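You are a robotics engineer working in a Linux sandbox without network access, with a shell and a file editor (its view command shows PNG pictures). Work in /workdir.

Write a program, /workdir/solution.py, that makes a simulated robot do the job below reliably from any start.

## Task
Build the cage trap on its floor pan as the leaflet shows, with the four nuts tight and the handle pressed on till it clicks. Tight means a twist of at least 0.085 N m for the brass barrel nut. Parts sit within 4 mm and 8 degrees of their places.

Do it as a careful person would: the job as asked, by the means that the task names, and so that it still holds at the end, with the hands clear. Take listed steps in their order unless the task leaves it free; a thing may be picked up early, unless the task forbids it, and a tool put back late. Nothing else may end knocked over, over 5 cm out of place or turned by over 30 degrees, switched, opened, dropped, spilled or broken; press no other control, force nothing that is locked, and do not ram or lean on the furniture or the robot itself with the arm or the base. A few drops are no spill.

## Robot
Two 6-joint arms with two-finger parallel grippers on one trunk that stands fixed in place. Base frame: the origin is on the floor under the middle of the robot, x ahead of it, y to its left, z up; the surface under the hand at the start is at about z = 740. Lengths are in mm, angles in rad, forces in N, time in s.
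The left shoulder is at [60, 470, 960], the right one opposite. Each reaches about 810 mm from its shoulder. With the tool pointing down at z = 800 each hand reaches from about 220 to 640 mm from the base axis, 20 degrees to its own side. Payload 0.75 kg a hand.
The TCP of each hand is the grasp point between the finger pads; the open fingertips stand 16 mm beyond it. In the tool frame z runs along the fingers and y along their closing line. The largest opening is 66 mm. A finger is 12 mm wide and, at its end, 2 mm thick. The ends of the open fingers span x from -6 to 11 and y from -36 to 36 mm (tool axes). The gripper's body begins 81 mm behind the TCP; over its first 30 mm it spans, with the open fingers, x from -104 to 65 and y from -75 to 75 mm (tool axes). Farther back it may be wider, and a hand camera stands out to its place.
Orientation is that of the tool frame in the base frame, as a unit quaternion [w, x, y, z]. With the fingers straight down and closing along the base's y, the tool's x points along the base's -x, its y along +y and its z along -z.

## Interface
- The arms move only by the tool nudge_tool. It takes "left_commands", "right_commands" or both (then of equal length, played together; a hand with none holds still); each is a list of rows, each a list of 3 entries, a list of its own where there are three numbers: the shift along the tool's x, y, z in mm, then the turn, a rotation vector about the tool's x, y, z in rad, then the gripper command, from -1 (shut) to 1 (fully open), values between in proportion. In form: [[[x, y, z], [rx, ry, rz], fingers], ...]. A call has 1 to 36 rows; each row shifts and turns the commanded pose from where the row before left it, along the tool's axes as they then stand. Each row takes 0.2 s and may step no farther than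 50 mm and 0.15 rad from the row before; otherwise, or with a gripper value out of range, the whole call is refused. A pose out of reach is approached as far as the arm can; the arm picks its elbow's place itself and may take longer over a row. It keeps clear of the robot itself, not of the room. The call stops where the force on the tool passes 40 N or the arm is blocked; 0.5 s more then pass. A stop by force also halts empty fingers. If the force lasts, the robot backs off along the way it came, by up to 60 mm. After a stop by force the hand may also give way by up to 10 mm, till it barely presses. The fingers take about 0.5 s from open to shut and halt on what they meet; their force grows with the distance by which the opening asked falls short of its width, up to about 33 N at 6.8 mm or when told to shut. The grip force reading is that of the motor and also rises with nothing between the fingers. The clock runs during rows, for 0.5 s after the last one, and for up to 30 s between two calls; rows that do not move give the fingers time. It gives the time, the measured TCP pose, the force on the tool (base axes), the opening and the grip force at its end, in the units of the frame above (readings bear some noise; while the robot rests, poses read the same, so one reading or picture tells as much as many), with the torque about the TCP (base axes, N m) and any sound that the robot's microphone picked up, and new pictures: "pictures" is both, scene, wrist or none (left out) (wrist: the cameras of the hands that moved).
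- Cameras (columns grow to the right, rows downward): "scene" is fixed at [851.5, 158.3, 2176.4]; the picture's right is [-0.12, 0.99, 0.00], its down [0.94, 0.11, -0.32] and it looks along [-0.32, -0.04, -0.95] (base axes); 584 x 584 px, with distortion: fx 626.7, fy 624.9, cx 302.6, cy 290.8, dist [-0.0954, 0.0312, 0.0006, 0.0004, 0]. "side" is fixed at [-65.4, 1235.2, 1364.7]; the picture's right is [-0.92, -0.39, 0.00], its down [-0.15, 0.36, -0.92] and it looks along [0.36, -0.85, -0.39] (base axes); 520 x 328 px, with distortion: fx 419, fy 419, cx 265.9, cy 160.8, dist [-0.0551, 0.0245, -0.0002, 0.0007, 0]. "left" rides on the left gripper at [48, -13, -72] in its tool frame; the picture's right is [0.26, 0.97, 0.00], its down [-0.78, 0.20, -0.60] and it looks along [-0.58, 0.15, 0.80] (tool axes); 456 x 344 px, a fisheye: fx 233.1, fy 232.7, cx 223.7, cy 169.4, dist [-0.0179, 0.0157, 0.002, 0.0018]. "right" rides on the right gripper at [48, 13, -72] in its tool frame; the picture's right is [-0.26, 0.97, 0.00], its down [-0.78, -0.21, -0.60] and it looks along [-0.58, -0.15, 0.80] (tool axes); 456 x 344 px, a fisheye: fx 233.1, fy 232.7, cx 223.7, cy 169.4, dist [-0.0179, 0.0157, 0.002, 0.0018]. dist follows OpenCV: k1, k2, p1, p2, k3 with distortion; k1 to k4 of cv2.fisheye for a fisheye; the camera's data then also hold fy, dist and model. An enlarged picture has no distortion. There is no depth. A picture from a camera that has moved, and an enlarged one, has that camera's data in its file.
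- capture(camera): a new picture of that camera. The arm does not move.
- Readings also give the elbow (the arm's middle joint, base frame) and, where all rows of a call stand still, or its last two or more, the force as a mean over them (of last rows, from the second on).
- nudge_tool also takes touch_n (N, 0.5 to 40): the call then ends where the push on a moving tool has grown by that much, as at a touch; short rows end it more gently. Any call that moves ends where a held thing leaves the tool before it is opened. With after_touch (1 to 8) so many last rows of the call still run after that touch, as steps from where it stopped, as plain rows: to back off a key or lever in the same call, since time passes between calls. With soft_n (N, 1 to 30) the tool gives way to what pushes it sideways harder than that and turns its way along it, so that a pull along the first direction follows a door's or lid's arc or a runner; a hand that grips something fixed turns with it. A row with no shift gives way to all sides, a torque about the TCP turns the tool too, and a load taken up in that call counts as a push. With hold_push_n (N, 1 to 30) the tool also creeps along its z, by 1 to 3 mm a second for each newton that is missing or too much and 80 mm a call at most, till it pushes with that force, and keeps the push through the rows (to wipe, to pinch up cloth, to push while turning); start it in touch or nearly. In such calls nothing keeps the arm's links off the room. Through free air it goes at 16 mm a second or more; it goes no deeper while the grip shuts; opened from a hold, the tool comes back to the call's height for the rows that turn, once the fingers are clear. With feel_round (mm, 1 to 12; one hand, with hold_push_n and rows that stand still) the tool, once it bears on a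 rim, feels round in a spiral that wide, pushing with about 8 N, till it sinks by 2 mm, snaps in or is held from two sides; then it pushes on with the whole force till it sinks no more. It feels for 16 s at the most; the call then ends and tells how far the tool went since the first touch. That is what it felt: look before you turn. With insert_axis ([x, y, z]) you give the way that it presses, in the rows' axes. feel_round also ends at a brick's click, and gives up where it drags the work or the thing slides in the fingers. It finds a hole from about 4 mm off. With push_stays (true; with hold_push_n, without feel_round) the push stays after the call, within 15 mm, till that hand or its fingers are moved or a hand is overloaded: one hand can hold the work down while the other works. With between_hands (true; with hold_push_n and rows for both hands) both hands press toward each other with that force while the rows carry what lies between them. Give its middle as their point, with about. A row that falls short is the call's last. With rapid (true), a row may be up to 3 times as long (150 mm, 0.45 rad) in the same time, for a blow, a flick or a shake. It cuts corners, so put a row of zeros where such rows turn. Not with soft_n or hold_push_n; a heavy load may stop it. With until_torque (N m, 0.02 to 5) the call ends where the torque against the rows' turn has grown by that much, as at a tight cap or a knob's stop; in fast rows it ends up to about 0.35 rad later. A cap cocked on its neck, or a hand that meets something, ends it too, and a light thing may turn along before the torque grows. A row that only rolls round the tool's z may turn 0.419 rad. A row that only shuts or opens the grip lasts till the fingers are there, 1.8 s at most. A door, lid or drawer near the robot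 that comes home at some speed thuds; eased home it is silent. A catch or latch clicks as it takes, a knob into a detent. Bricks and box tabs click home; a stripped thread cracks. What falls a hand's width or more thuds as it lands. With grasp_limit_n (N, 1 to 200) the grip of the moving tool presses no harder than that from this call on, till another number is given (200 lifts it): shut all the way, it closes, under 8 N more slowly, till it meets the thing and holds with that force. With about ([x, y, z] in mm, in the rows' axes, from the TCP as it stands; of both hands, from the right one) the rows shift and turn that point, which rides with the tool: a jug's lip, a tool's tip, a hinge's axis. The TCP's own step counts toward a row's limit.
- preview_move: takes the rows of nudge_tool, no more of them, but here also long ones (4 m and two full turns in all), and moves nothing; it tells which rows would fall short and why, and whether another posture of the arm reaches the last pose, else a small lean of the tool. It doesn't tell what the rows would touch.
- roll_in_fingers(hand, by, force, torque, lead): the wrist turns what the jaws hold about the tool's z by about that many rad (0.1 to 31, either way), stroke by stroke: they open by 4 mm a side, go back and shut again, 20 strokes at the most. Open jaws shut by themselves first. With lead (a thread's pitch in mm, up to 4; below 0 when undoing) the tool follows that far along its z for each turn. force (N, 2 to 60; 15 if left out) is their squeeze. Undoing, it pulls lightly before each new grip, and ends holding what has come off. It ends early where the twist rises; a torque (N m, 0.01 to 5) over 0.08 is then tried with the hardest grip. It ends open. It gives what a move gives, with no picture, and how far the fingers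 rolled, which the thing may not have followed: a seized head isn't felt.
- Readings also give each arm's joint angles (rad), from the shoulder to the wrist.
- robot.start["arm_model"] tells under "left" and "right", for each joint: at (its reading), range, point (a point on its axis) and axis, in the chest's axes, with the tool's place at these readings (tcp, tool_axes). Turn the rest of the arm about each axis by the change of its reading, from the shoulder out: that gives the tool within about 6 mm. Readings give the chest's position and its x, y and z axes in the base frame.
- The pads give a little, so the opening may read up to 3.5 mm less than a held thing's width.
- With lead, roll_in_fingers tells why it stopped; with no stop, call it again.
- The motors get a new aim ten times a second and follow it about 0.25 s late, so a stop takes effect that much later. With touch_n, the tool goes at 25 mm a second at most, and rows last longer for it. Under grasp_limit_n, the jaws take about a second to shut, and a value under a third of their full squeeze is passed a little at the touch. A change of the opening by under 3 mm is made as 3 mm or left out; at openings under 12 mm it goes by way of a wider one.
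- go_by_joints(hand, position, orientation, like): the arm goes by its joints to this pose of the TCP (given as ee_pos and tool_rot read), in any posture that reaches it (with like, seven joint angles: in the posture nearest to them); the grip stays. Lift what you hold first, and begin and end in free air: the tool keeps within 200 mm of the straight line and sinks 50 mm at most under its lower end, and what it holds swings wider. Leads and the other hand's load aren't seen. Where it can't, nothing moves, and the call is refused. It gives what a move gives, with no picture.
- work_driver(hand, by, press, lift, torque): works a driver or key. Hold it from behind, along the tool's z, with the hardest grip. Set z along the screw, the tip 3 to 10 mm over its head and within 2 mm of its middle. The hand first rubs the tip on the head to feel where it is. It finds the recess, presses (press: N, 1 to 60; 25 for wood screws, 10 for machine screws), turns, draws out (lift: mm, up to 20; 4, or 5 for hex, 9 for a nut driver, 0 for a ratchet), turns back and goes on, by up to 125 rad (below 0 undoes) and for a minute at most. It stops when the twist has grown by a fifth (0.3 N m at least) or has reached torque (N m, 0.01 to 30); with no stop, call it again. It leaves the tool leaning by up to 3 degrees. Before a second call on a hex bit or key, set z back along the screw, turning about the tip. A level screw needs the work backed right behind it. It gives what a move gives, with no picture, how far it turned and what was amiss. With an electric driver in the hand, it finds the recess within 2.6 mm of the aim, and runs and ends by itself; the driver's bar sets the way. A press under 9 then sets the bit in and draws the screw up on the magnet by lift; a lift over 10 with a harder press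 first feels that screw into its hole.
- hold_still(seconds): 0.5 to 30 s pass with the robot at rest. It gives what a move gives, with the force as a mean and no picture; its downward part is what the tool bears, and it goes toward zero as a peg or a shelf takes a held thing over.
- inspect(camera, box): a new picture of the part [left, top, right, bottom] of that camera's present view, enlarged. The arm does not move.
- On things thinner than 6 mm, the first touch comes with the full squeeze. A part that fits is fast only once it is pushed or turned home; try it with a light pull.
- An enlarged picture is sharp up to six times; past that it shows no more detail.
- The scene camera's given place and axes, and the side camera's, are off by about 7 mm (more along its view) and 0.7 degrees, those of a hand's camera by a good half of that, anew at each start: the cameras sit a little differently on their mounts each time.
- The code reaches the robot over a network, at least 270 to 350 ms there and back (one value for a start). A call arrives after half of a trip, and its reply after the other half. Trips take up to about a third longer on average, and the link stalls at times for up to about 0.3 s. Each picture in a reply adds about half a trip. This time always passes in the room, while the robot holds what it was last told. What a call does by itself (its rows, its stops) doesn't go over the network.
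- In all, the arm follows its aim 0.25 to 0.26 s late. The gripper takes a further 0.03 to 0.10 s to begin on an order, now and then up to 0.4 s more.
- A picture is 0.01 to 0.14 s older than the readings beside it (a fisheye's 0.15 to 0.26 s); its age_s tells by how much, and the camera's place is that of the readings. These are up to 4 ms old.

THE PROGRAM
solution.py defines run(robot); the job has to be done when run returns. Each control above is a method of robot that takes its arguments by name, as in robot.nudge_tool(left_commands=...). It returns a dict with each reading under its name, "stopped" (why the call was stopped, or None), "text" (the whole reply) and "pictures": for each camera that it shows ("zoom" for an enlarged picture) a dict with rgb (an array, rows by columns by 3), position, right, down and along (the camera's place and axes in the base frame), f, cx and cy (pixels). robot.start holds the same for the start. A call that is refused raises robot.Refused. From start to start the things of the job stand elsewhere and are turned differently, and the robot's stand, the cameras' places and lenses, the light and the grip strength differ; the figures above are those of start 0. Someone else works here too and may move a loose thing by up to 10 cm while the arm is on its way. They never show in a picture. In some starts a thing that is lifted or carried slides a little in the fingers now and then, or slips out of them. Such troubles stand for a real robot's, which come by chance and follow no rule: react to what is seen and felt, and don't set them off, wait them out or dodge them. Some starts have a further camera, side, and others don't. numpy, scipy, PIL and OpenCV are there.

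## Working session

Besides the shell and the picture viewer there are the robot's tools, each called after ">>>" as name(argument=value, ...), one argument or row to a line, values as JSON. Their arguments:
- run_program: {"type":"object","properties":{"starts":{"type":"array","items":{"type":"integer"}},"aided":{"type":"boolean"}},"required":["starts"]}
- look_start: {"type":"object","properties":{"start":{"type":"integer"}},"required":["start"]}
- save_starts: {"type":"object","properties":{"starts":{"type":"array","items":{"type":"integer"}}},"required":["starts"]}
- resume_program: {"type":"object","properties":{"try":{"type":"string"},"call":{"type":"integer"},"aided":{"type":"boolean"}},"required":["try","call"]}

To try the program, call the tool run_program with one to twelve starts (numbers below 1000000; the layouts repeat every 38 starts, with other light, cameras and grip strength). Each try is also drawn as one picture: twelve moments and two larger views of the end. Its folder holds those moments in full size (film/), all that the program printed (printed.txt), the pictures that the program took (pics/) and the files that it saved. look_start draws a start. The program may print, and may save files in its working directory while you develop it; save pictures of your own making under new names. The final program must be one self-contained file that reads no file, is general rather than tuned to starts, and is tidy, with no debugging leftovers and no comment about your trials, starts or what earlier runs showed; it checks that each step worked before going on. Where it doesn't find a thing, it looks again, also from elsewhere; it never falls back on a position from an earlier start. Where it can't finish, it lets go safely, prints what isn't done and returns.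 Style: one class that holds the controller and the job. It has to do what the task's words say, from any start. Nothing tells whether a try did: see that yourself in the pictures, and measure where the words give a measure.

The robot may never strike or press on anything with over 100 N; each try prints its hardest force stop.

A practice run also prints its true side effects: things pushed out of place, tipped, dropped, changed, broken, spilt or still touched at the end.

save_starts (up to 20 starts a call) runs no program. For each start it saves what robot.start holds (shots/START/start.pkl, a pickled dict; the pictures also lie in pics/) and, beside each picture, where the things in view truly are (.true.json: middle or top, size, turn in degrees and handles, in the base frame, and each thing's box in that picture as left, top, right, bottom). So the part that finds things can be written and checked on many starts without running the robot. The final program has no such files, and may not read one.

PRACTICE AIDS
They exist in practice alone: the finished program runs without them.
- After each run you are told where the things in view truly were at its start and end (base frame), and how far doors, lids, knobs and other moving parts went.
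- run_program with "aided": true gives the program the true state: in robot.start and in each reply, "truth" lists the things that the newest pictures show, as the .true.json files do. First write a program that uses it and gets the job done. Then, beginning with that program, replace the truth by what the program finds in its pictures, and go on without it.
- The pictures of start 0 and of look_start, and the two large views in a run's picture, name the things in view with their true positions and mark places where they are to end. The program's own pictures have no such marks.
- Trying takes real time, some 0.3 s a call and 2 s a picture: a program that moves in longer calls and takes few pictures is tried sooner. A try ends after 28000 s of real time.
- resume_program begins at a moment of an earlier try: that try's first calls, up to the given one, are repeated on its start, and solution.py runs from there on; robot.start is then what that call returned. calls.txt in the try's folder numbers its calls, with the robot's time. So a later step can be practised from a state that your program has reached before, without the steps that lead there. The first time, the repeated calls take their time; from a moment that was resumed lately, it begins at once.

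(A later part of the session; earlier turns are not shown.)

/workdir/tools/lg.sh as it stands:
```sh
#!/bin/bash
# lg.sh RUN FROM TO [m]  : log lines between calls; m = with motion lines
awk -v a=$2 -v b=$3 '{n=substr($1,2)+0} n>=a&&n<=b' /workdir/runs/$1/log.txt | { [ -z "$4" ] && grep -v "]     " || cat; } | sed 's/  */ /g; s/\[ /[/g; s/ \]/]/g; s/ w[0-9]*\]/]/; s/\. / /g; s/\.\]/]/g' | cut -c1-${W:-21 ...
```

```bash
cd /workdir; grep -n "RECOVER" runs/024_start20/log.txt | cut -c1-80 | head -6; grep -n "RECOVER" runs/024_start23/log.txt | cut -c1-80 | head -4; W=200 tools/lg.sh 024_start20 160 260 m | grep -v "traverse<watch\|register\|   part\| part .*array" | head -70
```

```text
179:[265 t420 w822] RECOVER RuntimeError: the right arm was stopped: stopped in 
199:[299 t499 w973] RECOVER RuntimeError: the right arm was stopped: stopped in 
247:[377 t727 w1528] RECOVER RuntimeError: the corner post has shifted
256:[388 t764 w1591] RECOVER RuntimeError: the right hand shut to 0.0 mm instead
261:[394 t801 w1689] RECOVER RuntimeError: the corner post has shifted
263:[398 t806 w1797] RECOVER RuntimeError: there is no way to bring the corner p
140:[178 t326 w593] RECOVER RuntimeError: the right arm was stopped: stopped in 
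156:[207 t399 w726] RECOVER RuntimeError: the corner post has shifted
203:[261 t504 w942] RECOVER RuntimeError: the corner post has shifted
207:[266 t531 w991] RECOVER RuntimeError: the corner post has shifted
[160 t224] l glide<lower<put 2 at [11.1 32.7 30.3] miss [0.3 -0.7 1.9 -1.6 -1.3 -0.2] F [-0.4 0.1 1.1] [0.1 0.04 -0.01] o 2.0 part [0.3 -8.2 11.9]
[161 t226] l glide<lower<put 2 at [11 32.8 26.4] miss [0.2 -0.6 2 -1.4 -1.1 -2.1] F [-0.5 0.4 1.1] [0.07 0.05 0] o 2.0 part [0.1 -8.1 8]
[162 t227] l glide<lower<put 2 at [11.2 33.3 21.7] miss [0.3 -0.1 1.3 -1.5 -2.4 -2.4] F [1.4 -0.9 3.4] [0.03 0.18 0.01] o 2.0 part [0.3 -7.6 3.3]
[164 t230] l glide<back_off<put 5 at [0.4 33 76.9] miss [1.4 -0.1 1 0.3 0.5 2.2] F [5.8 -5.6 -0.6] [-0.04 -0.03 0] o 12.9
[166 t230] observe put treadle True match 0.68 0.64 0.64 0.69 658 step [0.7 -0.4 -0.1 2.9 -1.6 -3.7] at [0.7 -7.9 14.9] true [0 -8 15]
[167 t230] saved treadle
[167 t230] ===== bait cup [0 82 3]
[168 t230] PLAN bait cup left pinch [0 0 19] z [0.09 0.11 -0.99] -> [0 82 3] [0.13 -0 -0.99] q [-0.71 1 0.84 0.07 1.18 -0.75] drop 0 cost 1.0 room 0 cpu 0.34
[169 t238] l traverse<travel<take 12 at [-192.8 313.3 69] miss [1.4 -0.3 -0.2 -1.1 1.1 2.7] F [-0.5 -0.3 1.3] [0.03 0.04 0.05] o 54.2
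[170 t238] observe locate bait cup True match 0.73 0.73 0.73 0.75 325 step [0 -0.6 -0.8 -1.5 2.4 -0] at [-189.8 318.6 13] true [-190 319 13]
[171 t241] l glide<take 3 at [-192.1 314.5 44.1] miss [-0.1 -1.3 0.4 -0.1 -2.5 -7.4] F [-0.7 -0.4 1.7] [0.02 0.1 0.02] o 54.2
[172 t242] l glide<take 4 at [-189.8 319.3 19.2] miss [0.1 0.7 0.3 3 5.1 -3.1] F [-0.2 -0.6 2] [0.04 0.07 0.01] o 54.2
[173 t244] shut left (34, 12) 33.1 10.2 F [-0.4 0.7 2.8] [-0.07 0.03 0.03]
[174 t246] l glide 3 at [-190.2 320.5 32.3] miss [-0.8 -0.5 -0.3 -5.5 0.8 -1.4] F [0.9 0.2 -2.7] [-0.03 -0.07 -0.01] o 33.1 part [-191.1 318.3 14.7]
[175 t249] r traverse<travel<park<make_way 10 at [-160.6 -535.2 247.7] miss [-0.4 -2.3 -1.3 -0.6 -2.7 -1.3] F [3.3 -0.2 0.4] [0.04 -0.02 -0.03] o 65.9
[176 t254] l traverse<travel<put 20 at [3.2 83.1 41.4] miss [0.9 1.1 0.3 0.1 0.4 1.8] F [-2.4 1.1 0.7] [0.08 0.04 -0.01] o 33.1 part [0.9 83.1 23.8]
[179 t259] observe gauge bait cup True match 0.66 0.66 0.66 0.66 516 step [-0.2 -0 0.6 4.9 -2.9 -0] at [0.6 83.2 35.8] true [1 84 35]
[180 t262] l glide<offer<put 3 at [3.2 82.2 29.4] miss [0.7 0.1 1 2.7 -3.8 2.4] F [0.5 -0.7 0.2] [0.05 0.06 0.02] o 33.1 part [0.7 82.2 12.5]
[181 t263] l glide<lower<put 2 at [2 81.6 24.8] miss [-0.5 -0.4 1.4 -4.2 0.3 0.5] F [0.9 -0.6 1.4] [0.1 0.02 0.01] o 33.1 part [-0.5 81.5 7.9]
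[182 t265] l glide<lower<put 2 at [2 82 20.7] miss [-0.5 -0.1 1.9 -2.3 2.9 1.7] F [-2.4 2.2 0.5] [0.03 0.06 0] o 33.1 part [-0.5 81.9 3.8]
[184 t268] l glide<back_off<put 5 at [-2.7 82.6 72.3] miss [1.2 0.4 1.7 -5.4 -1.1 -1.7] F [2.3 -1.9 -1.3] [-0.11 -0.1 -0.01] o 44.1
[186 t268] observe put bait cup True match 0.79 0.78 0.79 0.79 490 step [-0.1 -0.2 0.1 -0.9 0.6 0] at [-0.1 81.8 16.1] true [0 82 16]
[187 t268] saved cup
[187 t268] ===== bait guard [0 52 3]
[188 t268] PLAN bait guard left pinch [23.65 0 46] z [-0.26 0 -0.97] -> [0 52 3] [0.26 -0 -0.97] q [-0.82 0.88 1.01 0.2 1.06 2.23] drop 0 cost 1.18 room 0 cpu 0.05
[189 t276] l traverse<travel<take 8 at [-68.3 316.5 95.7] miss [0.2 1.5 1.4 -1.6 -1.5 0.8] F [4.2 -1.4 0.3] [0.02 0.07 -0.03] o 23.8
[190 t276] observe locate bait guard True match 0.58 0.59 0.58 0.57 196 step [-0.1 0.3 0.1 -81.4 -0.6 4] at [-105.1 315.3 31.1] true [-105 315 31]
[191 t278] l glide<take 3 at [-74.3 318.4 69.8] miss [0.7 -0.2 -0.2 2.3 0.4 1.4] F [0.7 -0.1 1.3] [0.02 0.07 -0.01] o 23.8
[192 t280] l glide<take 4 at [-81.1 316.7 47.1] miss [0.3 0.1 1.1 -2.5 -0.4 -3.7] F [0.1 0.4 0.6] [0.05 0.05 -0.03] o 23.8
[193 t281] shut left (3, 200) 2.0 27.8 F [1.5 0.4 4.6] [0.1 0.14 -0.04]
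[194 t283] l glide 4 at [-82.5 317.7 77.5] miss [-1.2 0.5 -0.3 1.7 2.5 -3.2] F [0.6 0.1 -2.1] [-0.01 -0.09 0.01] o 2.0 part [-106.4 314 30.8]
[195 t287] r traverse<travel<park<make_way 17 at [-159.6 -532.7 249.2] miss [0.6 0.3 0.2 -4.9 -5 0.8] F [2.6 0.2 -0.1] [-0.06 -0.07 -0.01] o 65.9
[196 t294] l traverse<travel<put 30 at [-25.1 52 80] miss [-1.2 -0 1.2 -3.6 -2.5 -1.7] F [0.1 -0.9 0.6] [0.1 0.04 -0.02] o 2.0 part [-1.1 51.8 33.3]
[199 t298] observe gauge bait guard True match 0.69 0.64 0.64 0.69 563 step [0.1 -0.2 0.6 -10.4 -1.3 4] at [-1.4 52.2 63.5] true [-2 53 63]
[200 t301] l glide<offer<put 3 at [-26.3 51.2 69.6] miss [0.9 -0.9 0.9 0.1 4.2 -0.7] F [3.8 -4.3 -1.4] [0.02 0.07 0.01] o 2.0 part [3.3 51.1 26.8]
[201 t303] l offer<put 8 at [-24 52.4 55.1] miss [-0.1 0.3 0.8 -1.5 -3 -6.5] F [-2.8 3.8 1.9] [-0.04 -0.06 -0.04] o 2.0 part [0 52.1 8.9]
[203 t303] observe gauge bait guard True match 0.77 0.75 0.75 0.75 378 step [-0 -0 -1 1.7 2.9 -0.1] at [-0.1 52.1 38.9] true [-1 52 39]
[204 t306] l glide<lower<put 2 at [-23.9 51.9 50.1] miss [-0 -0.3 1 -0.2 1.4 -4.5] F [-0.2 1.4 0.5] [0.05 0.08 0.03] o 2.0 part [-0.1 51.6 2.8]
[206 t310] l glide<back_off<put 5 at [-36.8 52.4 98.9] miss [0.1 0.6 0.5 4.6 2.9 1.3] F [0.9 -0.9 -2.3] [-0.06 -0.07 -0.04] o 12.9
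[208 t310] observe put bait guard True match 0.74 0.74 0.62 0.74 438 step [0.2 0.1 -1.3 -0.8 -2.3 -5.7] at [0.2 52.1 32.7] true [-1 52 34]
[209 t310] saved guard
[209 t310] ===== corner post [52 110 3]
[210 t310] PLAN corner post right pinch [0 -3 90] z [0 0 -1] -> [-152.83 -162.71 0] [-0 -0 -1] q [0.8 0.47 1.6 -0.03 1.13 -2.35] drop 0 cost 3.75 room 0 cpu 2.66
[211 t318] r traverse<travel<take 7 at [-85.5 -202.2 139.5] miss [-0.5 0.8 -0.5 2.5 -2.6 5.3] F [-3.2 -2.6 -0.3] [0.07 -0.06 -0.03] o 40.2
[212 t318] observe locate corner post True match 0.59 0.42 0.30 0.24 401 step [-0.3 -0.6 -0 -1.6 -1.2 2] at [-82.3 -203.6 52.5] true [-82 -203 52]
[213 t321] r glide<take 3 at [-85.2 -203.3 116.8] miss [0.2 0.2 1.8 -0.9 -2.2 -3.8] F [1.2 -0.1 0.7] [-0.08 0.11 0.02] o 40.2
[214 t323] r glide<take 4 at [-85.5 -203.4 90] miss [-0.1 0.1 0 0.3 2.4 -3.6] F [0.4 0.7 1.2] [-0.05 0.08 0] o 40.2
[215 t324] shut right (20, 200) 19.1 28.2 F [-0.2 0.5 5] [-0.06 0.1 0]
[216 t326] r glide 4 at [-86.2 -204 123.8] miss [-0.7 -0.5 -2.4 -2.3 2.4 0.4] F [0.1 0 -2.1] [0.02 -0.08 0.02] o 19.1 part [-86.1 -201.3 34.1]
[217 t331] r traverse<travel<put 23 at [-152.6 -159.7 105.2] miss [0.3 0 0.5 0.8 -0.1 -2] F [1 2.2 -1.9] [0 0 -0.03] o 19.1 part [-152.5 -162.6 15.5]
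[220 t335] observe gauge corner post True match 0.65 0.40 0.30 0.29 823 step [-0.2 0.2 -0.4 -1.2 0.3 4.1] at [-156.1 -159.4 68.1] true [-156 -159 69]
[221 t339] r glide<offer<put 3 at [-152.2 -160.8 92.8] miss [0.4 -0.9 -0.4 -0.5 0.5 0.4] F [0.1 0.5 0.4] [-0.07 0.07 0.05] o 19.1 part [-152.5 -163.6 2.6]
[222 t340] r glide<lower<put 2 at [-152.1 -160.5 89.7] miss [0.5 -0.6 2.3 -0.7 -1.7 -2.7] F [-1.4 -1.1 10.2] [-0.24 0.23 -0.02] o 19.1 part [-152.2 -163.4 -0.4]
[224 t344] r glide<back_off<put 5 at [-152.1 -160.5 138.6] miss [-0.2 0.3 -0.9 -0.1 -0.5 0.1] F [-0.5 -0.1 -2.6] [0.07 -0.03 -0.01] o 30.4
[226 t344] observe put corner post True match 0.66 0.33 0.28 0.32 910 step [0.8 -1 -0.4 -1.3 -0 -3.8] at [-155.2 -160.9 52.1] true [-155 -161 52]
[227 t344] PLAN corner post left pinch [3 0 90] z [0.03 -0.61 -0.79] -> [52 110 3] [0.61 0 -0.79] q [-0.75 0.73 1.27 0.64 0.72 1.98] drop 0 cost 1.27 room 0 cpu 2.23
[228 t353] r traverse<travel<park<make_way 11 at [-159.9 -533.7 251.1] miss [0.3 -0.8 2.1 -2 -2 2] F [3.9 -0.6 0.5] [-0.03 -0.1 0] o 65.9
[229 t358] l traverse<travel<take 15 at [-155.5 -132.5 130.6] miss [1.2 0.9 1.3 0.1 0.2 3.4] F [-3 5.3 -0.1] [-0.08 -0.03 0.03] o 39.8
[230 t358] observe locate corner post True match 0.61 0.34 0.29 0.21 468 step [-0 0.5 0 2 0.8 -3.8] at [-155.2 -160.4 52.2] true [-155 -161 52]
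[231 t360] l glide<take 3 at [-156.6 -147.7 110] miss [-0.9 0.5 0.5 -1.5 1.5 -0.6] F [-2.6 5.8 0.2] [-0.09 -0.02 0.06] o 39.8
[232 t362] l glide<take 4 at [-154.3 -162.1 89.9] miss [0.7 1.3 0.3 -0.3 3 1.6] F [-4.3 5.7 0.4] [-0.08 -0.02 0.02] o 39.8
[233 t363] shut left (20, 200) 19.5 28.0 F [-2.5 4.8 1] [0.01 -0.05 0.05]
[234 t364] l glide 3 at [-153.7 -162.7 104.8] miss [0.6 -0.4 -0.3 3.3 1.7 0.4] F [1.1 -1.9 -2.5] [-0.09 -0.03 0.03] o 19.5 part [-150.7 -163.3 14.4]
[236 t374] l traverse<travel<put 38 at [51.3 106.9 228.2] miss [0.4 -0.1 0.8 -0.1 -1.9 -6.7] F [3.6 -2.7 -1.4] [-0.01 -0.03 -0.04] o 19.5 part [52.6 109.9 137.8]
[239 t378] observe gauge corner post True match 0.67 0.42 0.34 0.41 643 step [0.2 -0.5 0.4 -10.7 -1.2 4.5] at [49.9 107.5 191.6] true [50 107 192]
[240 t382] l glide<offer<put 3 at [50.7 108.2 214.8] miss [-0.1 1 -0.2 -2.9 2.7 4.1] F [0.2 0.7 0.2] [0.04 0.07 0.04] o 19.5 part [51.7 110.8 124.8]
[241 t383] l glide<lower<put 2 at [51.1 107.1 210.1] miss [0.4 0 1.3 -2.6 0.6 2.3] F [0.3 -0.9 0.6] [0.02 0.13 0.04] o 19.5 part [52.3 109.8 120.1]
[242 t384] l glide<lower<put 2 at [51 107.3 204.9] miss [0.2 0.2 0.7 -1 1.1 2] F [0.7 -0.5 0.8] [0 0.07 0.04] o 19.5 part [52.1 110.1 114.9]
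[244 t384] observe gauge corner post True match 0.66 0.42 0.34 0.40 632 step [-0 -0.1 -0 -1.7 0.5 -0.3] at [49.1 107 167.3] true [49 107 167]
[245 t389] l glide<lower<put 4 at [50.6 107.1 189.8] miss [-0.1 -0.1 -0.1 -1.9 1.1 -0.3] F [0.8 -0.5 0.7] [0.01 0.08 0] o 19.5 part [51.8 109.8 99.8]
```

```bash
cd /workdir; W=200 tools/lg.sh 024_start20 258 400 m | grep -v "traverse<watch\|traverse<travel<park\|register\|\] part \|lower\|offer" | head -70; sed -n '264p;298p' runs/024_start20/replies.txt | cut -c1-600
```

```text
[258 t404] PLAN corner post right pinch [0 -3 90] z [-0.5 0 -0.87] -> [52 -110 3] [0.5 -0 -0.87] q [0.74 0.89 0.93 -0.45 1.02 -2.18] drop 0 cost 1.3 room 0 cpu 0.06
[259 t412] r traverse<travel<take 12 at [-60.4 -390.1 132.9] miss [-0.4 -1.1 -0.4 3.1 -3.1 2.6] F [-4.9 -1.2 0.1] [0.04 -0.06 -0.02] o 40.2
[260 t412] observe locate corner post True match 0.57 0.21 0.19 0.32 260 step [-0.1 -0.9 -0.1 -0.7 -0.7 4.6] at [-82.1 -389.9 52.4] true [-82 -389 52]
[261 t415] r glide<take 3 at [-72.4 -389.2 111.9] miss [0.3 0.6 0.3 -2.2 -0.6 -1.5] F [5.6 1.3 -0.7] [0.03 0.09 0.01] o 40.2
[262 t416] r glide<take 4 at [-86 -390 90] miss [-0.8 -0.1 0.1 -1.4 5.2 2.4] F [4.5 0.9 -1.3] [-0.06 0.08 -0.01] o 40.2
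[263 t418] shut right (20, 200) 19.1 28.5 F [5.5 0.4 0] [-0.08 0.06 0.01]
[264 t419] SOUND stopped in row 4 (right hand): the held thing left the tool; the commanded pose is now the measured one None
[265 t420] RECOVER RuntimeError: the right arm was stopped: stopped in row 4 (right hand): the held thing left the tool; the commanded pose is now the measured one
[292 t468] PLAN corner post right pinch [0 -3 90] z [-0.5 0 -0.87] -> [52 -110 3] [0.5 -0 -0.87] q [0.74 0.88 0.93 -0.45 1.02 -2.18] drop 0 cost 1.48 room 0 cpu 5.54
[293 t490] r traverse<travel<take 9 at [-61.1 -264.5 133.5] miss [-1.1 0.5 0.2 4.4 2.1 -1.4] F [-5.3 -1.9 -0.2] [-0.02 -0.09 -0.02] o 39.8
[294 t490] observe locate corner post True match 0.63 0.19 0.14 0.33 298 step [0 -0.5 -0 -0.7 0.5 3.8] at [-82 -265.5 52.5] true [-82 -265 52]
[295 t493] r glide<take 3 at [-71.2 -265.3 110.9] miss [1.2 0.1 -0.7 -1.9 0.2 0.4] F [6.1 1.3 -0.8] [0 0.09 0.01] o 39.8
[296 t495] r glide<take 4 at [-86.1 -265.6 90.3] miss [-1.2 -0.1 0.3 -5.3 -0.7 -1.3] F [5.6 2.6 -1.3] [-0.03 0.06 0.04] o 39.8
[297 t496] shut right (20, 200) 19.1 28.1 F [1 0.9 1.2] [0.01 -0.03 0]
[298 t498] SOUND stopped in row 4 (right hand): the held thing left the tool; the commanded pose is now the measured one None
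[299 t499] RECOVER RuntimeError: the right arm was stopped: stopped in row 4 (right hand): the held thing left the tool; the commanded pose is now the measured one
[337 t592] PLAN corner post right pinch [3 0 90] z [-0 -0.71 -0.71] -> [52 -110 3] [0 0.71 -0.71] q [0.41 0.95 0.91 0.8 1.13 1.69] drop 0 cost 1.67 room 0 cpu 19.74
[338 t627] r traverse<travel<take 9 at [-83.3 -288.1 123.7] miss [-1.3 0.6 -1.7 2.5 -0.9 3.1] F [-3.5 -2.6 1] [0.11 -0.04 0.07] o 39.8
[339 t627] observe locate corner post True match 0.50 0.27 0.21 0.29 333 step [0.5 -0.7 -0 -0.9 1.3 -5.9] at [-81.5 -327.7 52.5] true [-82 -327 52]
[340 t629] r glide<take 3 at [-81.3 -307 108.6] miss [-0 0 1 -2.4 -0.9 -2] F [3.6 3 -1.3] [-0.05 0.06 -0.07] o 39.8
[341 t631] r glide<take 4 at [-82.4 -324.9 89.9] miss [-1 -0.2 -0.1 0.5 -2.1 -5.3] F [3.3 3.6 -2.3] [-0.04 0.06 -0.05] o 39.8
[342 t632] shut right (20, 200) 19.5 28.2 F [1.2 1.3 0] [0.04 -0.04 0.03]
[343 t634] r glide 4 at [-81.8 -325.3 126.6] miss [0.2 0 0 -1.6 4.1 3.3] F [1 0.1 -2.6] [0.07 -0.03 0.01] o 19.5 part [-85 -324.9 36.5]
[344 t640] r traverse<travel<put 26 at [48.4 -108.8 226] miss [-0.6 0.6 -1.1 -1.6 2.7 0.9] F [-2.2 -0.7 0.5] [-0.09 0.03 0.08] o 19.5 part [51.1 -109.6 135.9]
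[347 t644] observe gauge corner post True match 0.64 0.47 0.32 0.43 773 step [-0.2 -1.7 -1.3 -7.6 1 6.1] at [48.5 -108.2 186] true [47 -108 186]
[353 t652] observe gauge corner post True match 0.64 0.47 0.30 0.49 773 step [-0.1 0.6 0.7 0.5 2.5 5.4] at [48.3 -106 176.7] true [48 -106 177]
[357 t659] observe gauge corner post True match 0.59 0.44 0.31 0.45 761 step [-0.1 -0.2 -0.2 3.1 3.3 0.8] at [49.1 -106.4 172.9] true [49 -106 173]
[360 t665] observe gauge corner post True match 0.66 0.44 0.31 0.50 768 step [-0 0.7 0.7 3.2 -0.6 -0.5] at [49.4 -107 168.8] true [49 -107 169]
[370 t684] r glide<back_off<put 5 at [49.9 -143.5 128.7] miss [0.9 0.8 0.2 3.4 -4.9 -0.6] F [5.4 1.5 -0.2] [0.04 -0.07 -0.09] o 30.4
[372 t684] observe put corner post True match 0.67 0.26 0.35 0.50 702 step [0.5 0.5 0.3 -0.3 -1.3 0.1] at [49.5 -106.5 55.8] true [49 -107 55]
[373 t684] saved post
[373 t684] ===== corner post [-52 110 3]
[374 t684] PLAN corner post right pinch [3 4.59 51.93] z [0.77 0.27 -0.58] -> air [-120.54 -85.73 181.82] [-0.02 0.97 -0.23] q [0.58 0.38 1.85 1.69 1.05 -2.38] drop 0 cost 30.01 room -6.0 cpu 97.48
[376 t727] r traverse<travel<take 15 at [135.7 -180.7 61] miss [0.1 1.6 -0.7 -3.9 0.1 4.4] F [-1.9 -0.7 2] [-0.01 -0.06 0.03] o 26.5
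[377 t727] observe locate corner post True match 0.56 0.41 0.47 0.52 264 step [-3.2 2.8 0.3 -32.2 -187.1 -5.1] at [156.9 -172.1 12.5] true [49 -107 55]
[377 t727] RECOVER RuntimeError: the corner post has shifted
[380 t730] PLAN corner post right pinch [3 3.24 49.28] z [0.89 -0.03 -0.46] -> air [-104.97 77.25 244.76] [0.4 0.7 -0.59] q [1.02 0.63 0.97 0.03 0.66 2.75] drop 0 cost 24.4 room -5.98 cpu 18.35
[381 t754] r traverse<travel<take 15 at [133.6 -176 62.9] miss [-0.5 -2 1 0 -0 -3.6] F [0.5 0.8 1] [-0.04 0.06 -0.11] o 26.5
[382 t754] observe locate corner post True match 0.70 0.54 0.42 0.39 223 step [1.9 1.8 -0.2 -4.1 22.6 -3.5] at [158.8 -170.4 12.4] true [49 -107 55]
[383 t757] r glide<take 4 at [143.4 -171.4 38] miss [-1.1 1 -0.4 -0.8 -1.1 -0.6] F [-3.8 -3.5 2.3] [0.03 -0.04 0.06] o 26.5
[384 t758] r glide<take 4 at [153 -171.5 15.6] miss [0.3 1.3 0.9 3.1 0 3.5] F [-5.1 -3.5 1.9] [0.05 -0.03 0.07] o 26.5
[385 t760] r settle<take 1 at [153.3 -173.4 15.6] miss [0.6 -0.7 0.9 -0.3 -2.9 -2.2] F [3.9 3.4 -1.8] [0.08 -0.02 0.04] o 26.5
[388 t764] r glide<back_off<shut<shut 5 at [133.2 -173.7 60.4] miss [0.7 0.7 -0.1 3.1 -3.4 -2.9] F [5.5 3 -2.6] [0.04 -0.08 0.07] o 30.0
[388 t764] shut right (20, 200) 30.0 0.0 F [5.5 3 -2.6] [0.04 -0.08 0.07]
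[388 t764] RECOVER RuntimeError: the right hand shut to 0.0 mm instead of 20 mm
[391 t768] r glide<back_off<recover<recover 5 at [98.4 -172.2 96.3] miss [0.9 -0 0.4 1.7 1.3 7] F [3.7 2.4 -1.1] [0.11 -0.02 0.07] o 30.0
[392 t768] PLAN corner post right pinch [3 3.43 50.05] z [0.88 0 -0.48] -> air [-164.71 60.34 234.23] [0.11 0.83 -0.54] q [0.94 0.5 1.25 0.74 0.67 2.37] drop 0 cost 23.9 room -6.0 cpu 58.65
[393 t801] r traverse<travel<take 3 at [133.4 -174.8 63.2] miss [-1.2 -2.6 1.2 1.3 0.3 -9.6] F [-2.3 -1.6 1.1] [-0.04 0.04 -0.06] o 26.9
[394 t801] observe locate corner post True match 0.69 0.60 0.38 0.51 130 step [11.9 -0.2 -0.4 -51 -69.9 -37.2] at [170.7 -170.5 12] true [49 -107 55]
[394 t801] RECOVER RuntimeError: the corner post has shifted
[397 t806] r glide<back_off<recover<recover 5 at [97.1 -174.9 96.1] miss [0.8 -0.2 -0.1 -0.6 -2.8 2.6] F [4.2 3 -0.7] [0.09 -0.02 0.08] o 26.9
[398 t806] RECOVER RuntimeError: there is no way to bring the corner post to its place
264 nudge_tool t=419.2 right joints allow a turn about the tool's z of: [2.793, -3.142] | stopped in row 4 (right hand): the held thing left the tool; the commanded pose is now the measured one
298 nudge_tool t=497.9 right joints allow a turn about the tool's z of: [2.618, -3.491] | stopped in row 4 (right hand): the held thing left the tool; the commanded pose is now the measured one
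```

```bash
cd /workdir; W=200 tools/lg.sh 024_start23 170 300 m | grep -v "traverse<watch\|traverse<travel<park\|register\|\] part \|lower\|offer\|glide<take" | head -50
```

```text
[170 t307] saved guard
[170 t307] ===== corner post [52 110 3]
[171 t307] PLAN corner post right pinch [3 0 90] z [0 0 -1] -> [-165.74 -88.46 0] [0 -0 -1] q [0.95 0.71 1.16 0.07 1.29 1.5] drop 0 cost 3.66 room 0 cpu 2.95
[172 t317] r traverse<travel<take 7 at [-81.5 -202.1 138.8] miss [0.5 -2.1 -1.2 -3.5 3.1 -0.9] F [-2.6 -2.8 -0.5] [0.09 -0.03 0.02] o 38.9
[173 t317] observe locate corner post True match 0.66 0.57 0.39 0.27 403 step [0.1 -0.2 0 0.8 -0.8 -4.9] at [-81.9 -203.2 52.5] true [-82 -203 52]
[176 t323] shut right (20, 200) 19.6 33.3 F [-0.2 0 5.8] [-0.09 -0.02 0.05]
[177 t325] SOUND stopped in row 4 (right hand): the held thing left the tool; the commanded pose is now the measured one None
[178 t326] RECOVER RuntimeError: the right arm was stopped: stopped in row 4 (right hand): the held thing left the tool; the commanded pose is now the measured one
[205 t376] PLAN corner post right pinch [0 -3 90] z [0.26 0.37 -0.89] -> [-148.35 -214.43 0] [0.4 -0.83 -0.38] q [1.12 0.96 1.14 -0.78 1.9 -0.8] drop 0 cost 3.94 room 0 cpu 3.55
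[206 t399] r traverse<travel<take 15 at [-62.8 -50.1 66.9] miss [0.8 1.8 -0.8 0.1 -1.9 4] F [1.6 0.6 1.6] [-0.04 0.1 0.01] o 39.6
[207 t399] observe locate corner post True match 0.29 0.45 0.23 0.28 510 step [-4.7 0.7 -4.5 25.8 -944 12.2] at [-54 4.7 15.1] true [-82 -204 52]
[207 t399] RECOVER RuntimeError: the corner post has shifted
[210 t404] r glide<back_off<recover<recover 5 at [-76.8 -68.5 112.8] miss [-0.2 0.3 2.5 -0.6 -3.1 1.4] F [2.9 4.2 -0.9] [0.06 -0.04 -0.03] o 39.6
[211 t404] PLAN corner post right pinch [0 -3 90] z [-0.38 0 -0.92] -> [-158.8 -103.64 0] [0.35 0.16 -0.92] q [1.03 0.49 1.61 -0.27 0.76 -2.34] drop 0 cost 3.71 room 0 cpu 3.31
[212 t411] r traverse<travel<take 10 at [-65.5 -388.7 137.6] miss [0.4 0.3 1.4 -1.3 -4.4 -3.8] F [4.1 1 -0.9] [0 -0.07 0.01] o 39.6
[213 t411] observe locate corner post True match 0.62 0.24 0.18 0.33 240 step [0.3 0.1 -0 0 0.7 5.4] at [-81.7 -388.9 52.5] true [-82 -389 52]
[216 t417] shut right (20, 200) 19.2 33.3 F [2.7 0.4 6.7] [-0.09 0.03 0.02]
[217 t419] r glide 4 at [-86.9 -390 124.7] miss [-1.7 -0.5 -1.2 1.5 2.4 0.4] F [0 -0.1 -1.8] [-0.01 -0.07 -0.02] o 19.2 part [-86.6 -387 35.3]
[218 t427] r traverse<travel<put 32 at [-161.6 -101.5 104.6] miss [-2.1 -0.8 0.2 -4.3 2 -0.3] F [0.8 1.5 0.8] [-0.03 0.06 -0.04] o 19.2 part [-161.1 -104.8 15.2]
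[221 t430] observe gauge corner post True match 0.46 0.26 0.17 0.36 627 step [-1.5 -0.9 -0.3 -8.8 5.7 -5] at [-166.7 -104.8 65.7] true [-166 -104 66]
[225 t439] r glide<back_off<put 5 at [-173.4 -106.9 136.8] miss [1.5 0.7 1.1 0.4 -5.6 1.1] F [2 3.9 -0.9] [0.09 -0.04 0.02] o 30.3
[227 t439] observe put corner post True match 0.52 0.36 0.23 0.39 666 step [1.9 2 -0 12 11.4 10.4] at [-160.9 -100.1 52.5] true [-161 -100 52]
[228 t439] PLAN corner post left pinch [3 0 90] z [0.2 -0.44 -0.87] -> [52 110 3] [0.5 0 -0.87] q [-0.66 0.67 1.33 0.49 0.73 -0.9] drop 0 cost 1.18 room 0 cpu 2.35
[230 t451] l traverse<travel<take 8 at [-170.4 -80.2 132.7] miss [-1.1 1 -0.9 -3.3 -3 -4] F [-2.5 4.3 0] [0.04 0.03 0.01] o 39.8
[231 t451] observe locate corner post True match 0.65 0.45 0.46 0.29 663 step [-0.5 0.5 0 0.9 -1.8 0.7] at [-161.4 -99.6 52.5] true [-161 -100 52]
[234 t457] shut left (20, 200) 19.6 33.1 F [-2.2 1.6 -0.5] [0.06 0.07 0.02]
[235 t458] l glide 3 at [-160.6 -102.5 102.4] miss [-1.1 1.7 -3 3.1 -0 -3.7] F [0.6 0.1 -3.4] [-0.07 -0.04 0] o 19.6 part [-159.2 -98.5 12]
[236 t462] l traverse<travel<put 14 at [53 107 228.1] miss [-0.4 0 0.7 2.2 0.8 -4.8] F [4.4 -3.8 0.1] [0.05 0.07 0.04] o 19.6 part [51.5 110.2 137.7]
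[239 t466] observe gauge corner post True match 0.72 0.53 0.57 0.39 869 step [1.3 -0.4 0.9 -3.5 -16 0] at [49.8 107.1 191.4] true [50 107 191]
[245 t474] observe gauge corner post True match 0.73 0.50 0.57 0.50 788 step [0.5 0.1 -0.2 0.6 0.3 -0.1] at [49.3 107 166.1] true [49 107 165]
[254 t492] l glide<back_off<put 5 at [27.5 105.3 136.2] miss [0.5 -1.9 -0.6 0.6 -3.4 -6.4] F [4.2 -3.4 -1.4] [-0.01 -0.04 -0.03] o 30.4
[256 t492] observe put corner post True match 0.65 0.46 0.48 0.37 873 step [-0.3 0.3 0.2 -0.2 1 -5.3] at [48.7 107.3 55.7] true [48 107 55]
[257 t492] saved post
[257 t492] ===== corner post [52 -110 3]
[258 t492] PLAN corner post left pinch [3 0 50] z [-0.33 -0.12 -0.94] -> air [-93.33 31.9 218.89] [0.01 -0.51 -0.86] q [-0.78 0.32 1.43 -0.39 1 1.79] drop 0 cost 8.77 room 0 cpu 1.44
[260 t504] l traverse<travel<take 10 at [-38 13.4 66.3] miss [-1.6 0.3 1.5 0.5 -3 0.7] F [-2.6 1.7 0.1] [0.05 0.05 0] o 30.4
[261 t504] observe locate corner post True match 0.44 0.38 0.47 0.44 234 step [1.5 4 -1.8 -30.7 2915.4 -27.8] at [-52.6 8.7 13.4] true [48 107 55]
[261 t504] RECOVER RuntimeError: the corner post has shifted
[264 t508] PLAN corner post left pinch [3 0.03 89.85] z [-0.11 -0.17 -0.98] -> [-173.17 -142.28 0] [-0.02 -0.99 0.13] q [-0.89 0.99 1.59 -2.37 1.23 2.79] drop 0 cost 8.02 room -1.66 cpu 19.86
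[265 t531] l traverse<travel<take 3 at [-47.9 -23.3 60.8] miss [0.4 -3 0.1 -3.1 2 -7.9] F [6.6 -6.3 -1.3] [0.02 0.08 0] o 39.4
[266 t531] observe locate corner post True match 0.50 0.34 0.54 0.31 434 step [-2.1 0.2 0.2 -38.7 -145.6 -0.6] at [-54.6 8.9 13.5] true [48 107 55]
[266 t531] RECOVER RuntimeError: the corner post has shifted
[269 t534] PLAN corner post left pinch [3 -3.04 50.91] z [0.03 -0.17 -0.99] -> air [-165.77 -164.82 198.78] [0.95 -0.3 0.1] q [-1.42 0.8 1.26 1.92 1.17 -2.11] drop 0 cost 7.94 room 0.0 cpu 20.41
[270 t557] l traverse<travel<take 3 at [-44.3 20.6 62.7] miss [2.4 2.3 0.5 -0.2 -0.2 9.2] F [6.2 -5.2 -1.5] [0 -0.02 0] o 32.5
[274 t557] observe observe corner post False match 0.24 0.28 0.28 0.25 1335 step [0 0 0 0 0 0] at [-54.6 8.9 13.5] true [48 107 55]
[274 t557] observe locate corner post False match 0.24 0.28 0.28 0.25 1335 step [0 0 0 0 0 0] at [-54.6 8.9 13.5] true [48 107 55]
[274 t557] RECOVER RuntimeError: the corner post is not where it was
[299 t610] PLAN corner post left pinch [3 0 50] z [-0.26 -0.28 -0.92] -> air [-191.29 -82.05 177.22] [-0.77 -0.63 0.04] q [-0.73 0.98 0.94 -1.52 1.7 1.81] drop 0 cost 5.61 room 0 cpu 1.16
[300 t631] l traverse<travel<take 17 at [-43.9 -10.7 64.9] miss [-2.6 -1.9 0.3 2.8 2.4 -0.2] F [-2.8 2.8 0.7] [-0.03 0 0.04] o 39.4
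```

```bash
cd /workdir; for n in 215 216 263 264 265 297 298 342 343; do grep "^$n " runs/024_start20/replies.txt | cut -c1-40; done | tr '\n' ';'; echo; for n in 176 177 216 217; do grep "^$n " runs/024_start23/replies.txt | cut -c1-40; done | tr '\n' ';'; echo; sed -n '263,266p' runs/024_start20/calls.txt | cut -c1-400; ls runs/024_start20 runs/024_start20/film; W=200 tools/lg.sh 024_start20 264 292 m | cut -c1-170; grep -c . runs/024_start20/log.txt; grep "register" runs/024_start20/log.txt | head -40 | awk '{print $1,$2,$5,$6,$8,$9}' | tr '\n' ';'
```

```text
215 nudge_tool t=323.8 right joints allo;216 nudge_tool t=325.5 right joints allo;263 nudge_tool t=417.6 right joints allo;264 nudge_tool t=419.2 right joints allo;265 go_by_joints t=420.2 ;297 nudge_tool t=496.2 right joints allo;298 nudge_tool t=497.9 right joints allo;342 nudge_tool t=632.2 right joints allo;343 nudge_tool t=633.9 right joints allo;
176 nudge_tool t=323.1 right joints allo;177 nudge_tool t=324.7 right joints allo;216 nudge_tool t=417.4 right joints allo;217 nudge_tool t=419.1 right joints allo;
263 417.6 s nudge_tool
264 419.2 s nudge_tool
265 420.2 s go_by_joints
266 421.3 s go_by_joints
runs/024_start20:
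calls.txt
dbg
film
film.png
log.txt
mov.pkl
obs.pkl
pics
printed.txt
replies.txt
solution.py
state

runs/024_start20/film:
00_0s.png
01_40s.png
02_80s.png
03_118s.png
04_166s.png
05_238s.png
06_335s.png
07_468s.png
08_660s.png
09_801s.png
10_1001s.png
11_1126s.png
[264 t419] SOUND stopped in row 4 (right hand): the held thing left the tool; the commanded pose is now the measured one None
[265 t420] RECOVER RuntimeError: the right arm was stopped: stopped in row 4 (right hand): the held thing left the tool; the commanded pose is now the measured one
[270 t428] l traverse<travel<park<seek 13 at [-159.8 533.4 248.1] miss [0.4 0.4 -0.9 -1.2 -1.2 0.5] F [3.1 0.6 0.7] [0.03 -0.07 0] o 65.5
[271 t432] r traverse<travel<park<seek 8 at [-159.9 -533.4 249.7] miss [0.3 -0.4 0.7 -2.3 -0.2 0.9] F [2.9 0.1 2] [0.05 0.1 -0.03] o 65.5
[274 t432] register left True match 0.76 1753 step [-0.1 -0.11 0.19 -0.43 0.46 -0.66] moved [0.07 0.05 -0.07 0.08 -0.16 0.08]
[277 t432] register right True match 0.73 1853 step [0.02 -0.34 0.01 -0.26 -0.28 -1.43] moved [-0.06 0.17 -0.04 0.04 0.11 0.25]
[280 t432] register scene True match 0.78 2921 step [-0.13 0.23 -0.16 -0.1 -0.09 -0.04] moved [0.08 -0.14 0.09 0.08 0.06 0.03]
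[292 t468] part bait cup (array([-0.08, 81.74, 3.07]), array([0., 0., 1]))
[292 t468] part nut (array([-226.97, -413.66, -11.51]), array([1 , -0.1 , 0.01]))
[292 t468] part nut (array([-124.21, -268.16, -0.14]), array([0., -0., 1]))
[292 t468] part nut (array([-137.33, -394.27, -0.15]), array([0., -0., 1]))
[292 t468] part nut (array([-170.93, -272.06, -0]), array([0., -0., 1]))
[292 t468] part handle (array([209.82, -225.87, -17.98]), array([-0., 0., 1]))
[292 t468] part lever (array([-183.15, -29.93, 0]), array([0., 0., 1]))
[292 t468] PLAN corner post right pinch [0 -3 90] z [-0.5 0 -0.87] -> [52 -110 3] [0.5 -0 -0.87] q [0.74 0.88 0.93 -0.45 1.02 -2.18] drop 0 cost 1.48 room 0 cpu 5.54
283
[5 t12 left True 0.75 924;[7 t18 left True 0.75 1052;[9 t22 left True 0.78 997;[11 t25 left True 0.76 1077;[13 t29 left True 0.74 1094;[15 t35 left True 0.76 1080;[17 t40 left True 0.76 1184;[19 t44 left True 0.75 977;[21 t47 left True 0.77 769;[24 t56 right True 0.71 894;[26 t62 right True 0.73 1003;[28 t65 right True 0.74 887;[30 t68 right True 0.75 947;[32 t74 right True 0.75 1012;[34 t77 right True 0.75 1105;[36 t80 right True 0.75 1068;[38 t82 right True 0.75 1114;[40 t86 right True 0.75 1001;[44 t92 left True 0.73 2021;[47 t92 right True 0.71 2002;[50 t92 scene True 0.76 2968;[95 t149 left True 0.76 2069;[98 t149 right True 0.71 2040;[101 t149 scene True 0.78 2960;[134 t184 left True 0.73 2007;[137 t184 right True 0.76 1143;[140 t184 scene True 0.77 2511;[274 t432 left True 0.76 1753;[277 t432 right True 0.73 1853;[280 t432 scene True 0.78 2921;[307 t507 left True 0.75 1806;[310 t507 right True 0.72 1897;[313 t507 scene True 0.78 2927;
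```

```bash
cd /workdir; ls runs/024_start20/pics | sed -n 18,60p | tr '\n' ' '; ls runs/024_start20/dbg | sed -n 17,30p; cat tools/mont.py
```

```text
015_zoom.png 017_zoom.json 017_zoom.png 020_zoom.json 020_zoom.png 022_zoom.json 022_zoom.png 025_zoom.json 025_zoom.png 028_zoom.json 028_zoom.png 032_zoom.json 032_zoom.png 035_zoom.json 035_zoom.png 037_zoom.json 037_zoom.png 040_zoom.json 040_zoom.png 043_zoom.json 043_zoom.png 045_zoom.json 045_zoom.png 048_zoom.json 048_zoom.png 050_zoom.json 050_zoom.png 053_zoom.json 053_zoom.png 055_zoom.json 055_zoom.png 057_zoom.json 057_zoom.png 058_zoom.json 058_zoom.png 059_zoom.json 059_zoom.png 060_zoom.json 060_zoom.png 061_zoom.json 061_zoom.png 062_zoom.json 062_zoom.png 0038_017_reg.jpg
0040_018_reg.jpg
0044_019_reg.jpg
0047_020_reg.jpg
0050_021_reg.jpg
0095_022_reg.jpg
0098_023_reg.jpg
0101_024_reg.jpg
0134_025_reg.jpg
0137_026_reg.jpg
0140_027_reg.jpg
0146_028_locate.jpg
0155_029_gauge.jpg
0166_030_put.jpg
import sys,cv2,numpy as np
def mont(files,out,cols=3,size=None,labels=True):
    ims=[cv2.imread(f) if isinstance(f,str) else f for f in files]
    if size: ims=[cv2.resize(i,(size,int(size*i.shape[0]/i.shape[1])),interpolation=cv2.INTER_CUBIC) for i in ims]
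    h=max(i.shape[0] for i in ims); w=max(i.shape[1] for i in ims)
    rows=(len(ims)+cols-1)//cols
    M=np.zeros((rows*h,cols*w,3),np.uint8)
    for k,i in enumerate(ims):
        M[k//cols*h:k//cols*h+i.shape[0],k%cols*w:k%cols*w+i.shape[1]]=i
        if labels and isinstance(files[k],str): cv2.putText(M,files[k].split('/')[-1][:-4],(k%cols*w+4,k//cols*h+14),0,0.45,(0,255,255),1)
    cv2.imwrite(out,M)
if __name__=='__main__':
    mont(sys.argv[4:],sys.argv[1],int(sys.argv[2]),int(sys.argv[3]) or None)
```

```bash
cd /workdir; P=runs/024_start20/pics; python3 tools/mont.py /tmp/m.png 3 450 $P/058_zoom.png $P/060_zoom.png $P/061_zoom.png $P/063_zoom.png $P/064_zoom.png $P/065_zoom.png
```

```text
[ WARN:0@0.141] global loadsave.cpp:275 findDecoder imread_('runs/024_start20/pics/065_zoom.png'): can't open/read file: check file path/integrity
Traceback (most recent call last):
  File "/workdir/tools/mont.py", line 13, in <module>
    mont(sys.argv[4:],sys.argv[1],int(sys.argv[2]),int(sys.argv[3]) or None)
    ~~~~^^^^^^^^^^^^^^^^^^^^^^^^^^^^^^^^^^^^^^^^^^^^^^^^^^^^^^^^^^^^^^^^^^^^
  File "/workdir/tools/mont.py", line 4, in mont
    if size: ims=[cv2.resize(i,(size,int(size*i.shape[0]/i.shape[1])),interpolation=cv2.INTER_CUBIC) for i in ims]
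                                              ^^^^^^^
AttributeError: 'NoneType' object has no attribute 'shape'
```

View /tmp/m.png

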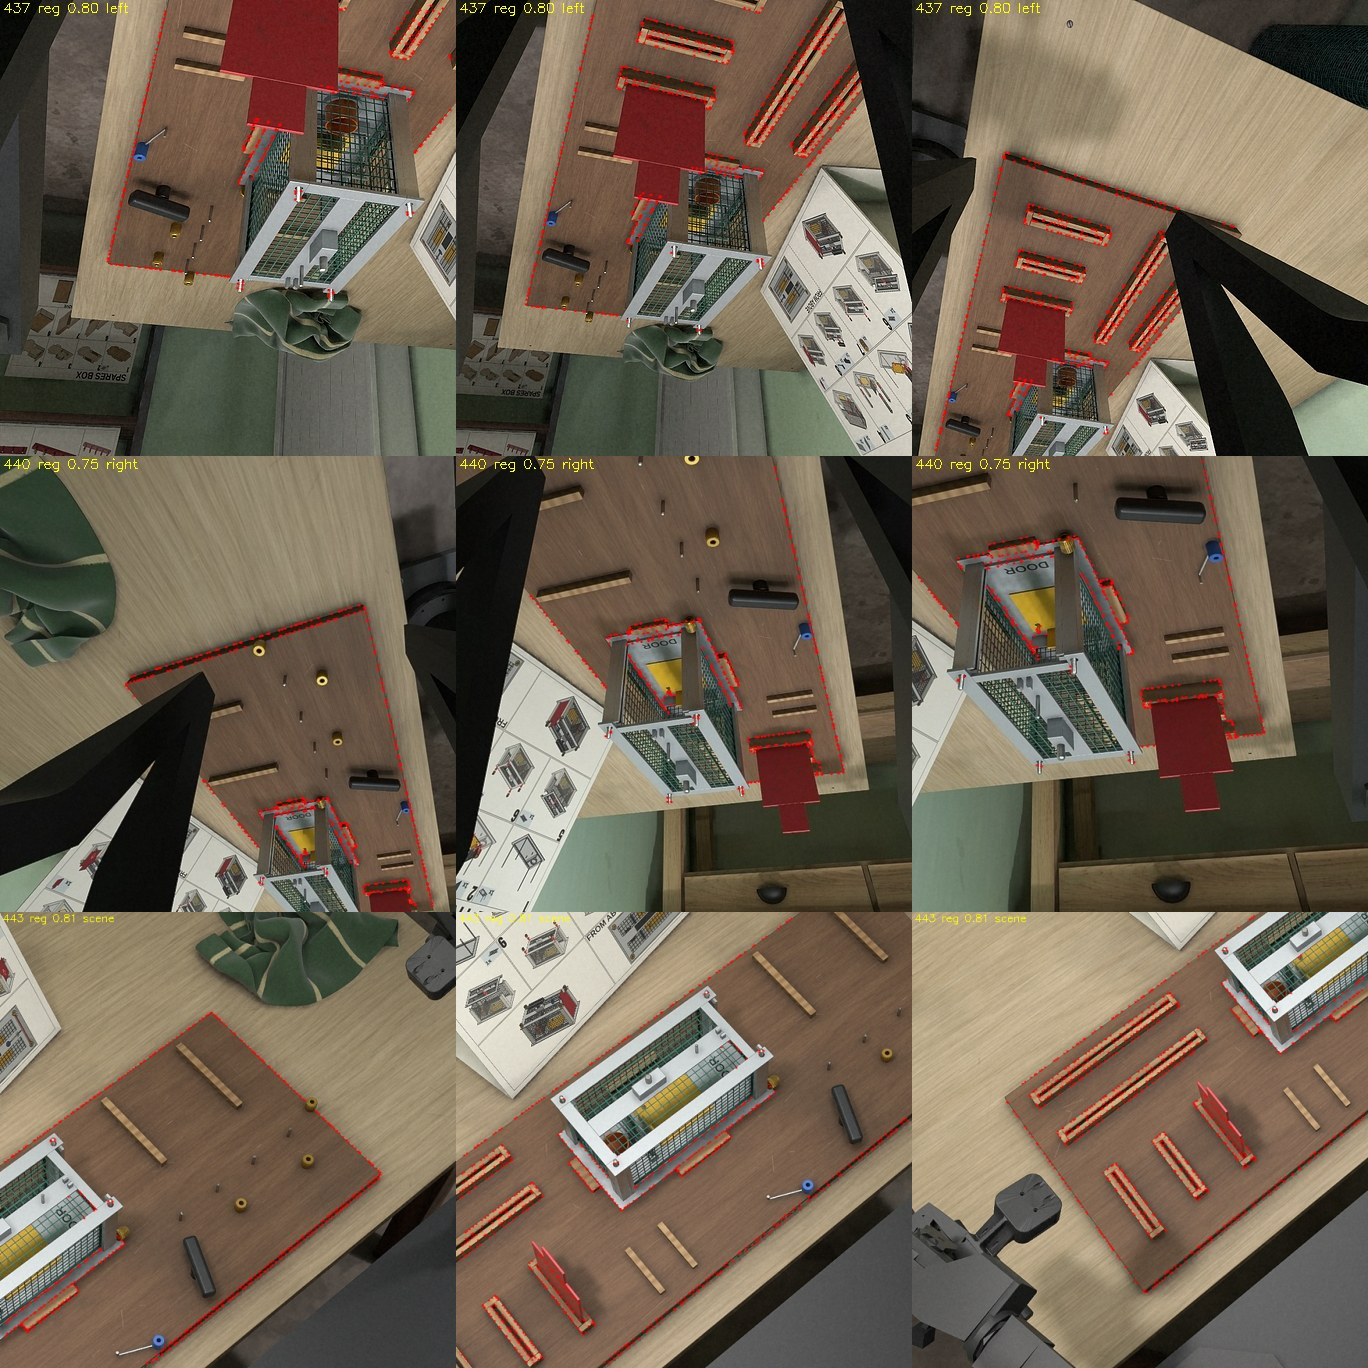

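```bash
cd /workdir; P=runs/024_start20/dbg; python3 tools/mont.py /tmp/m.png 1 0 $P/0047_020_reg.jpg $P/0050_021_reg.jpg
```

```text
(no output)
```

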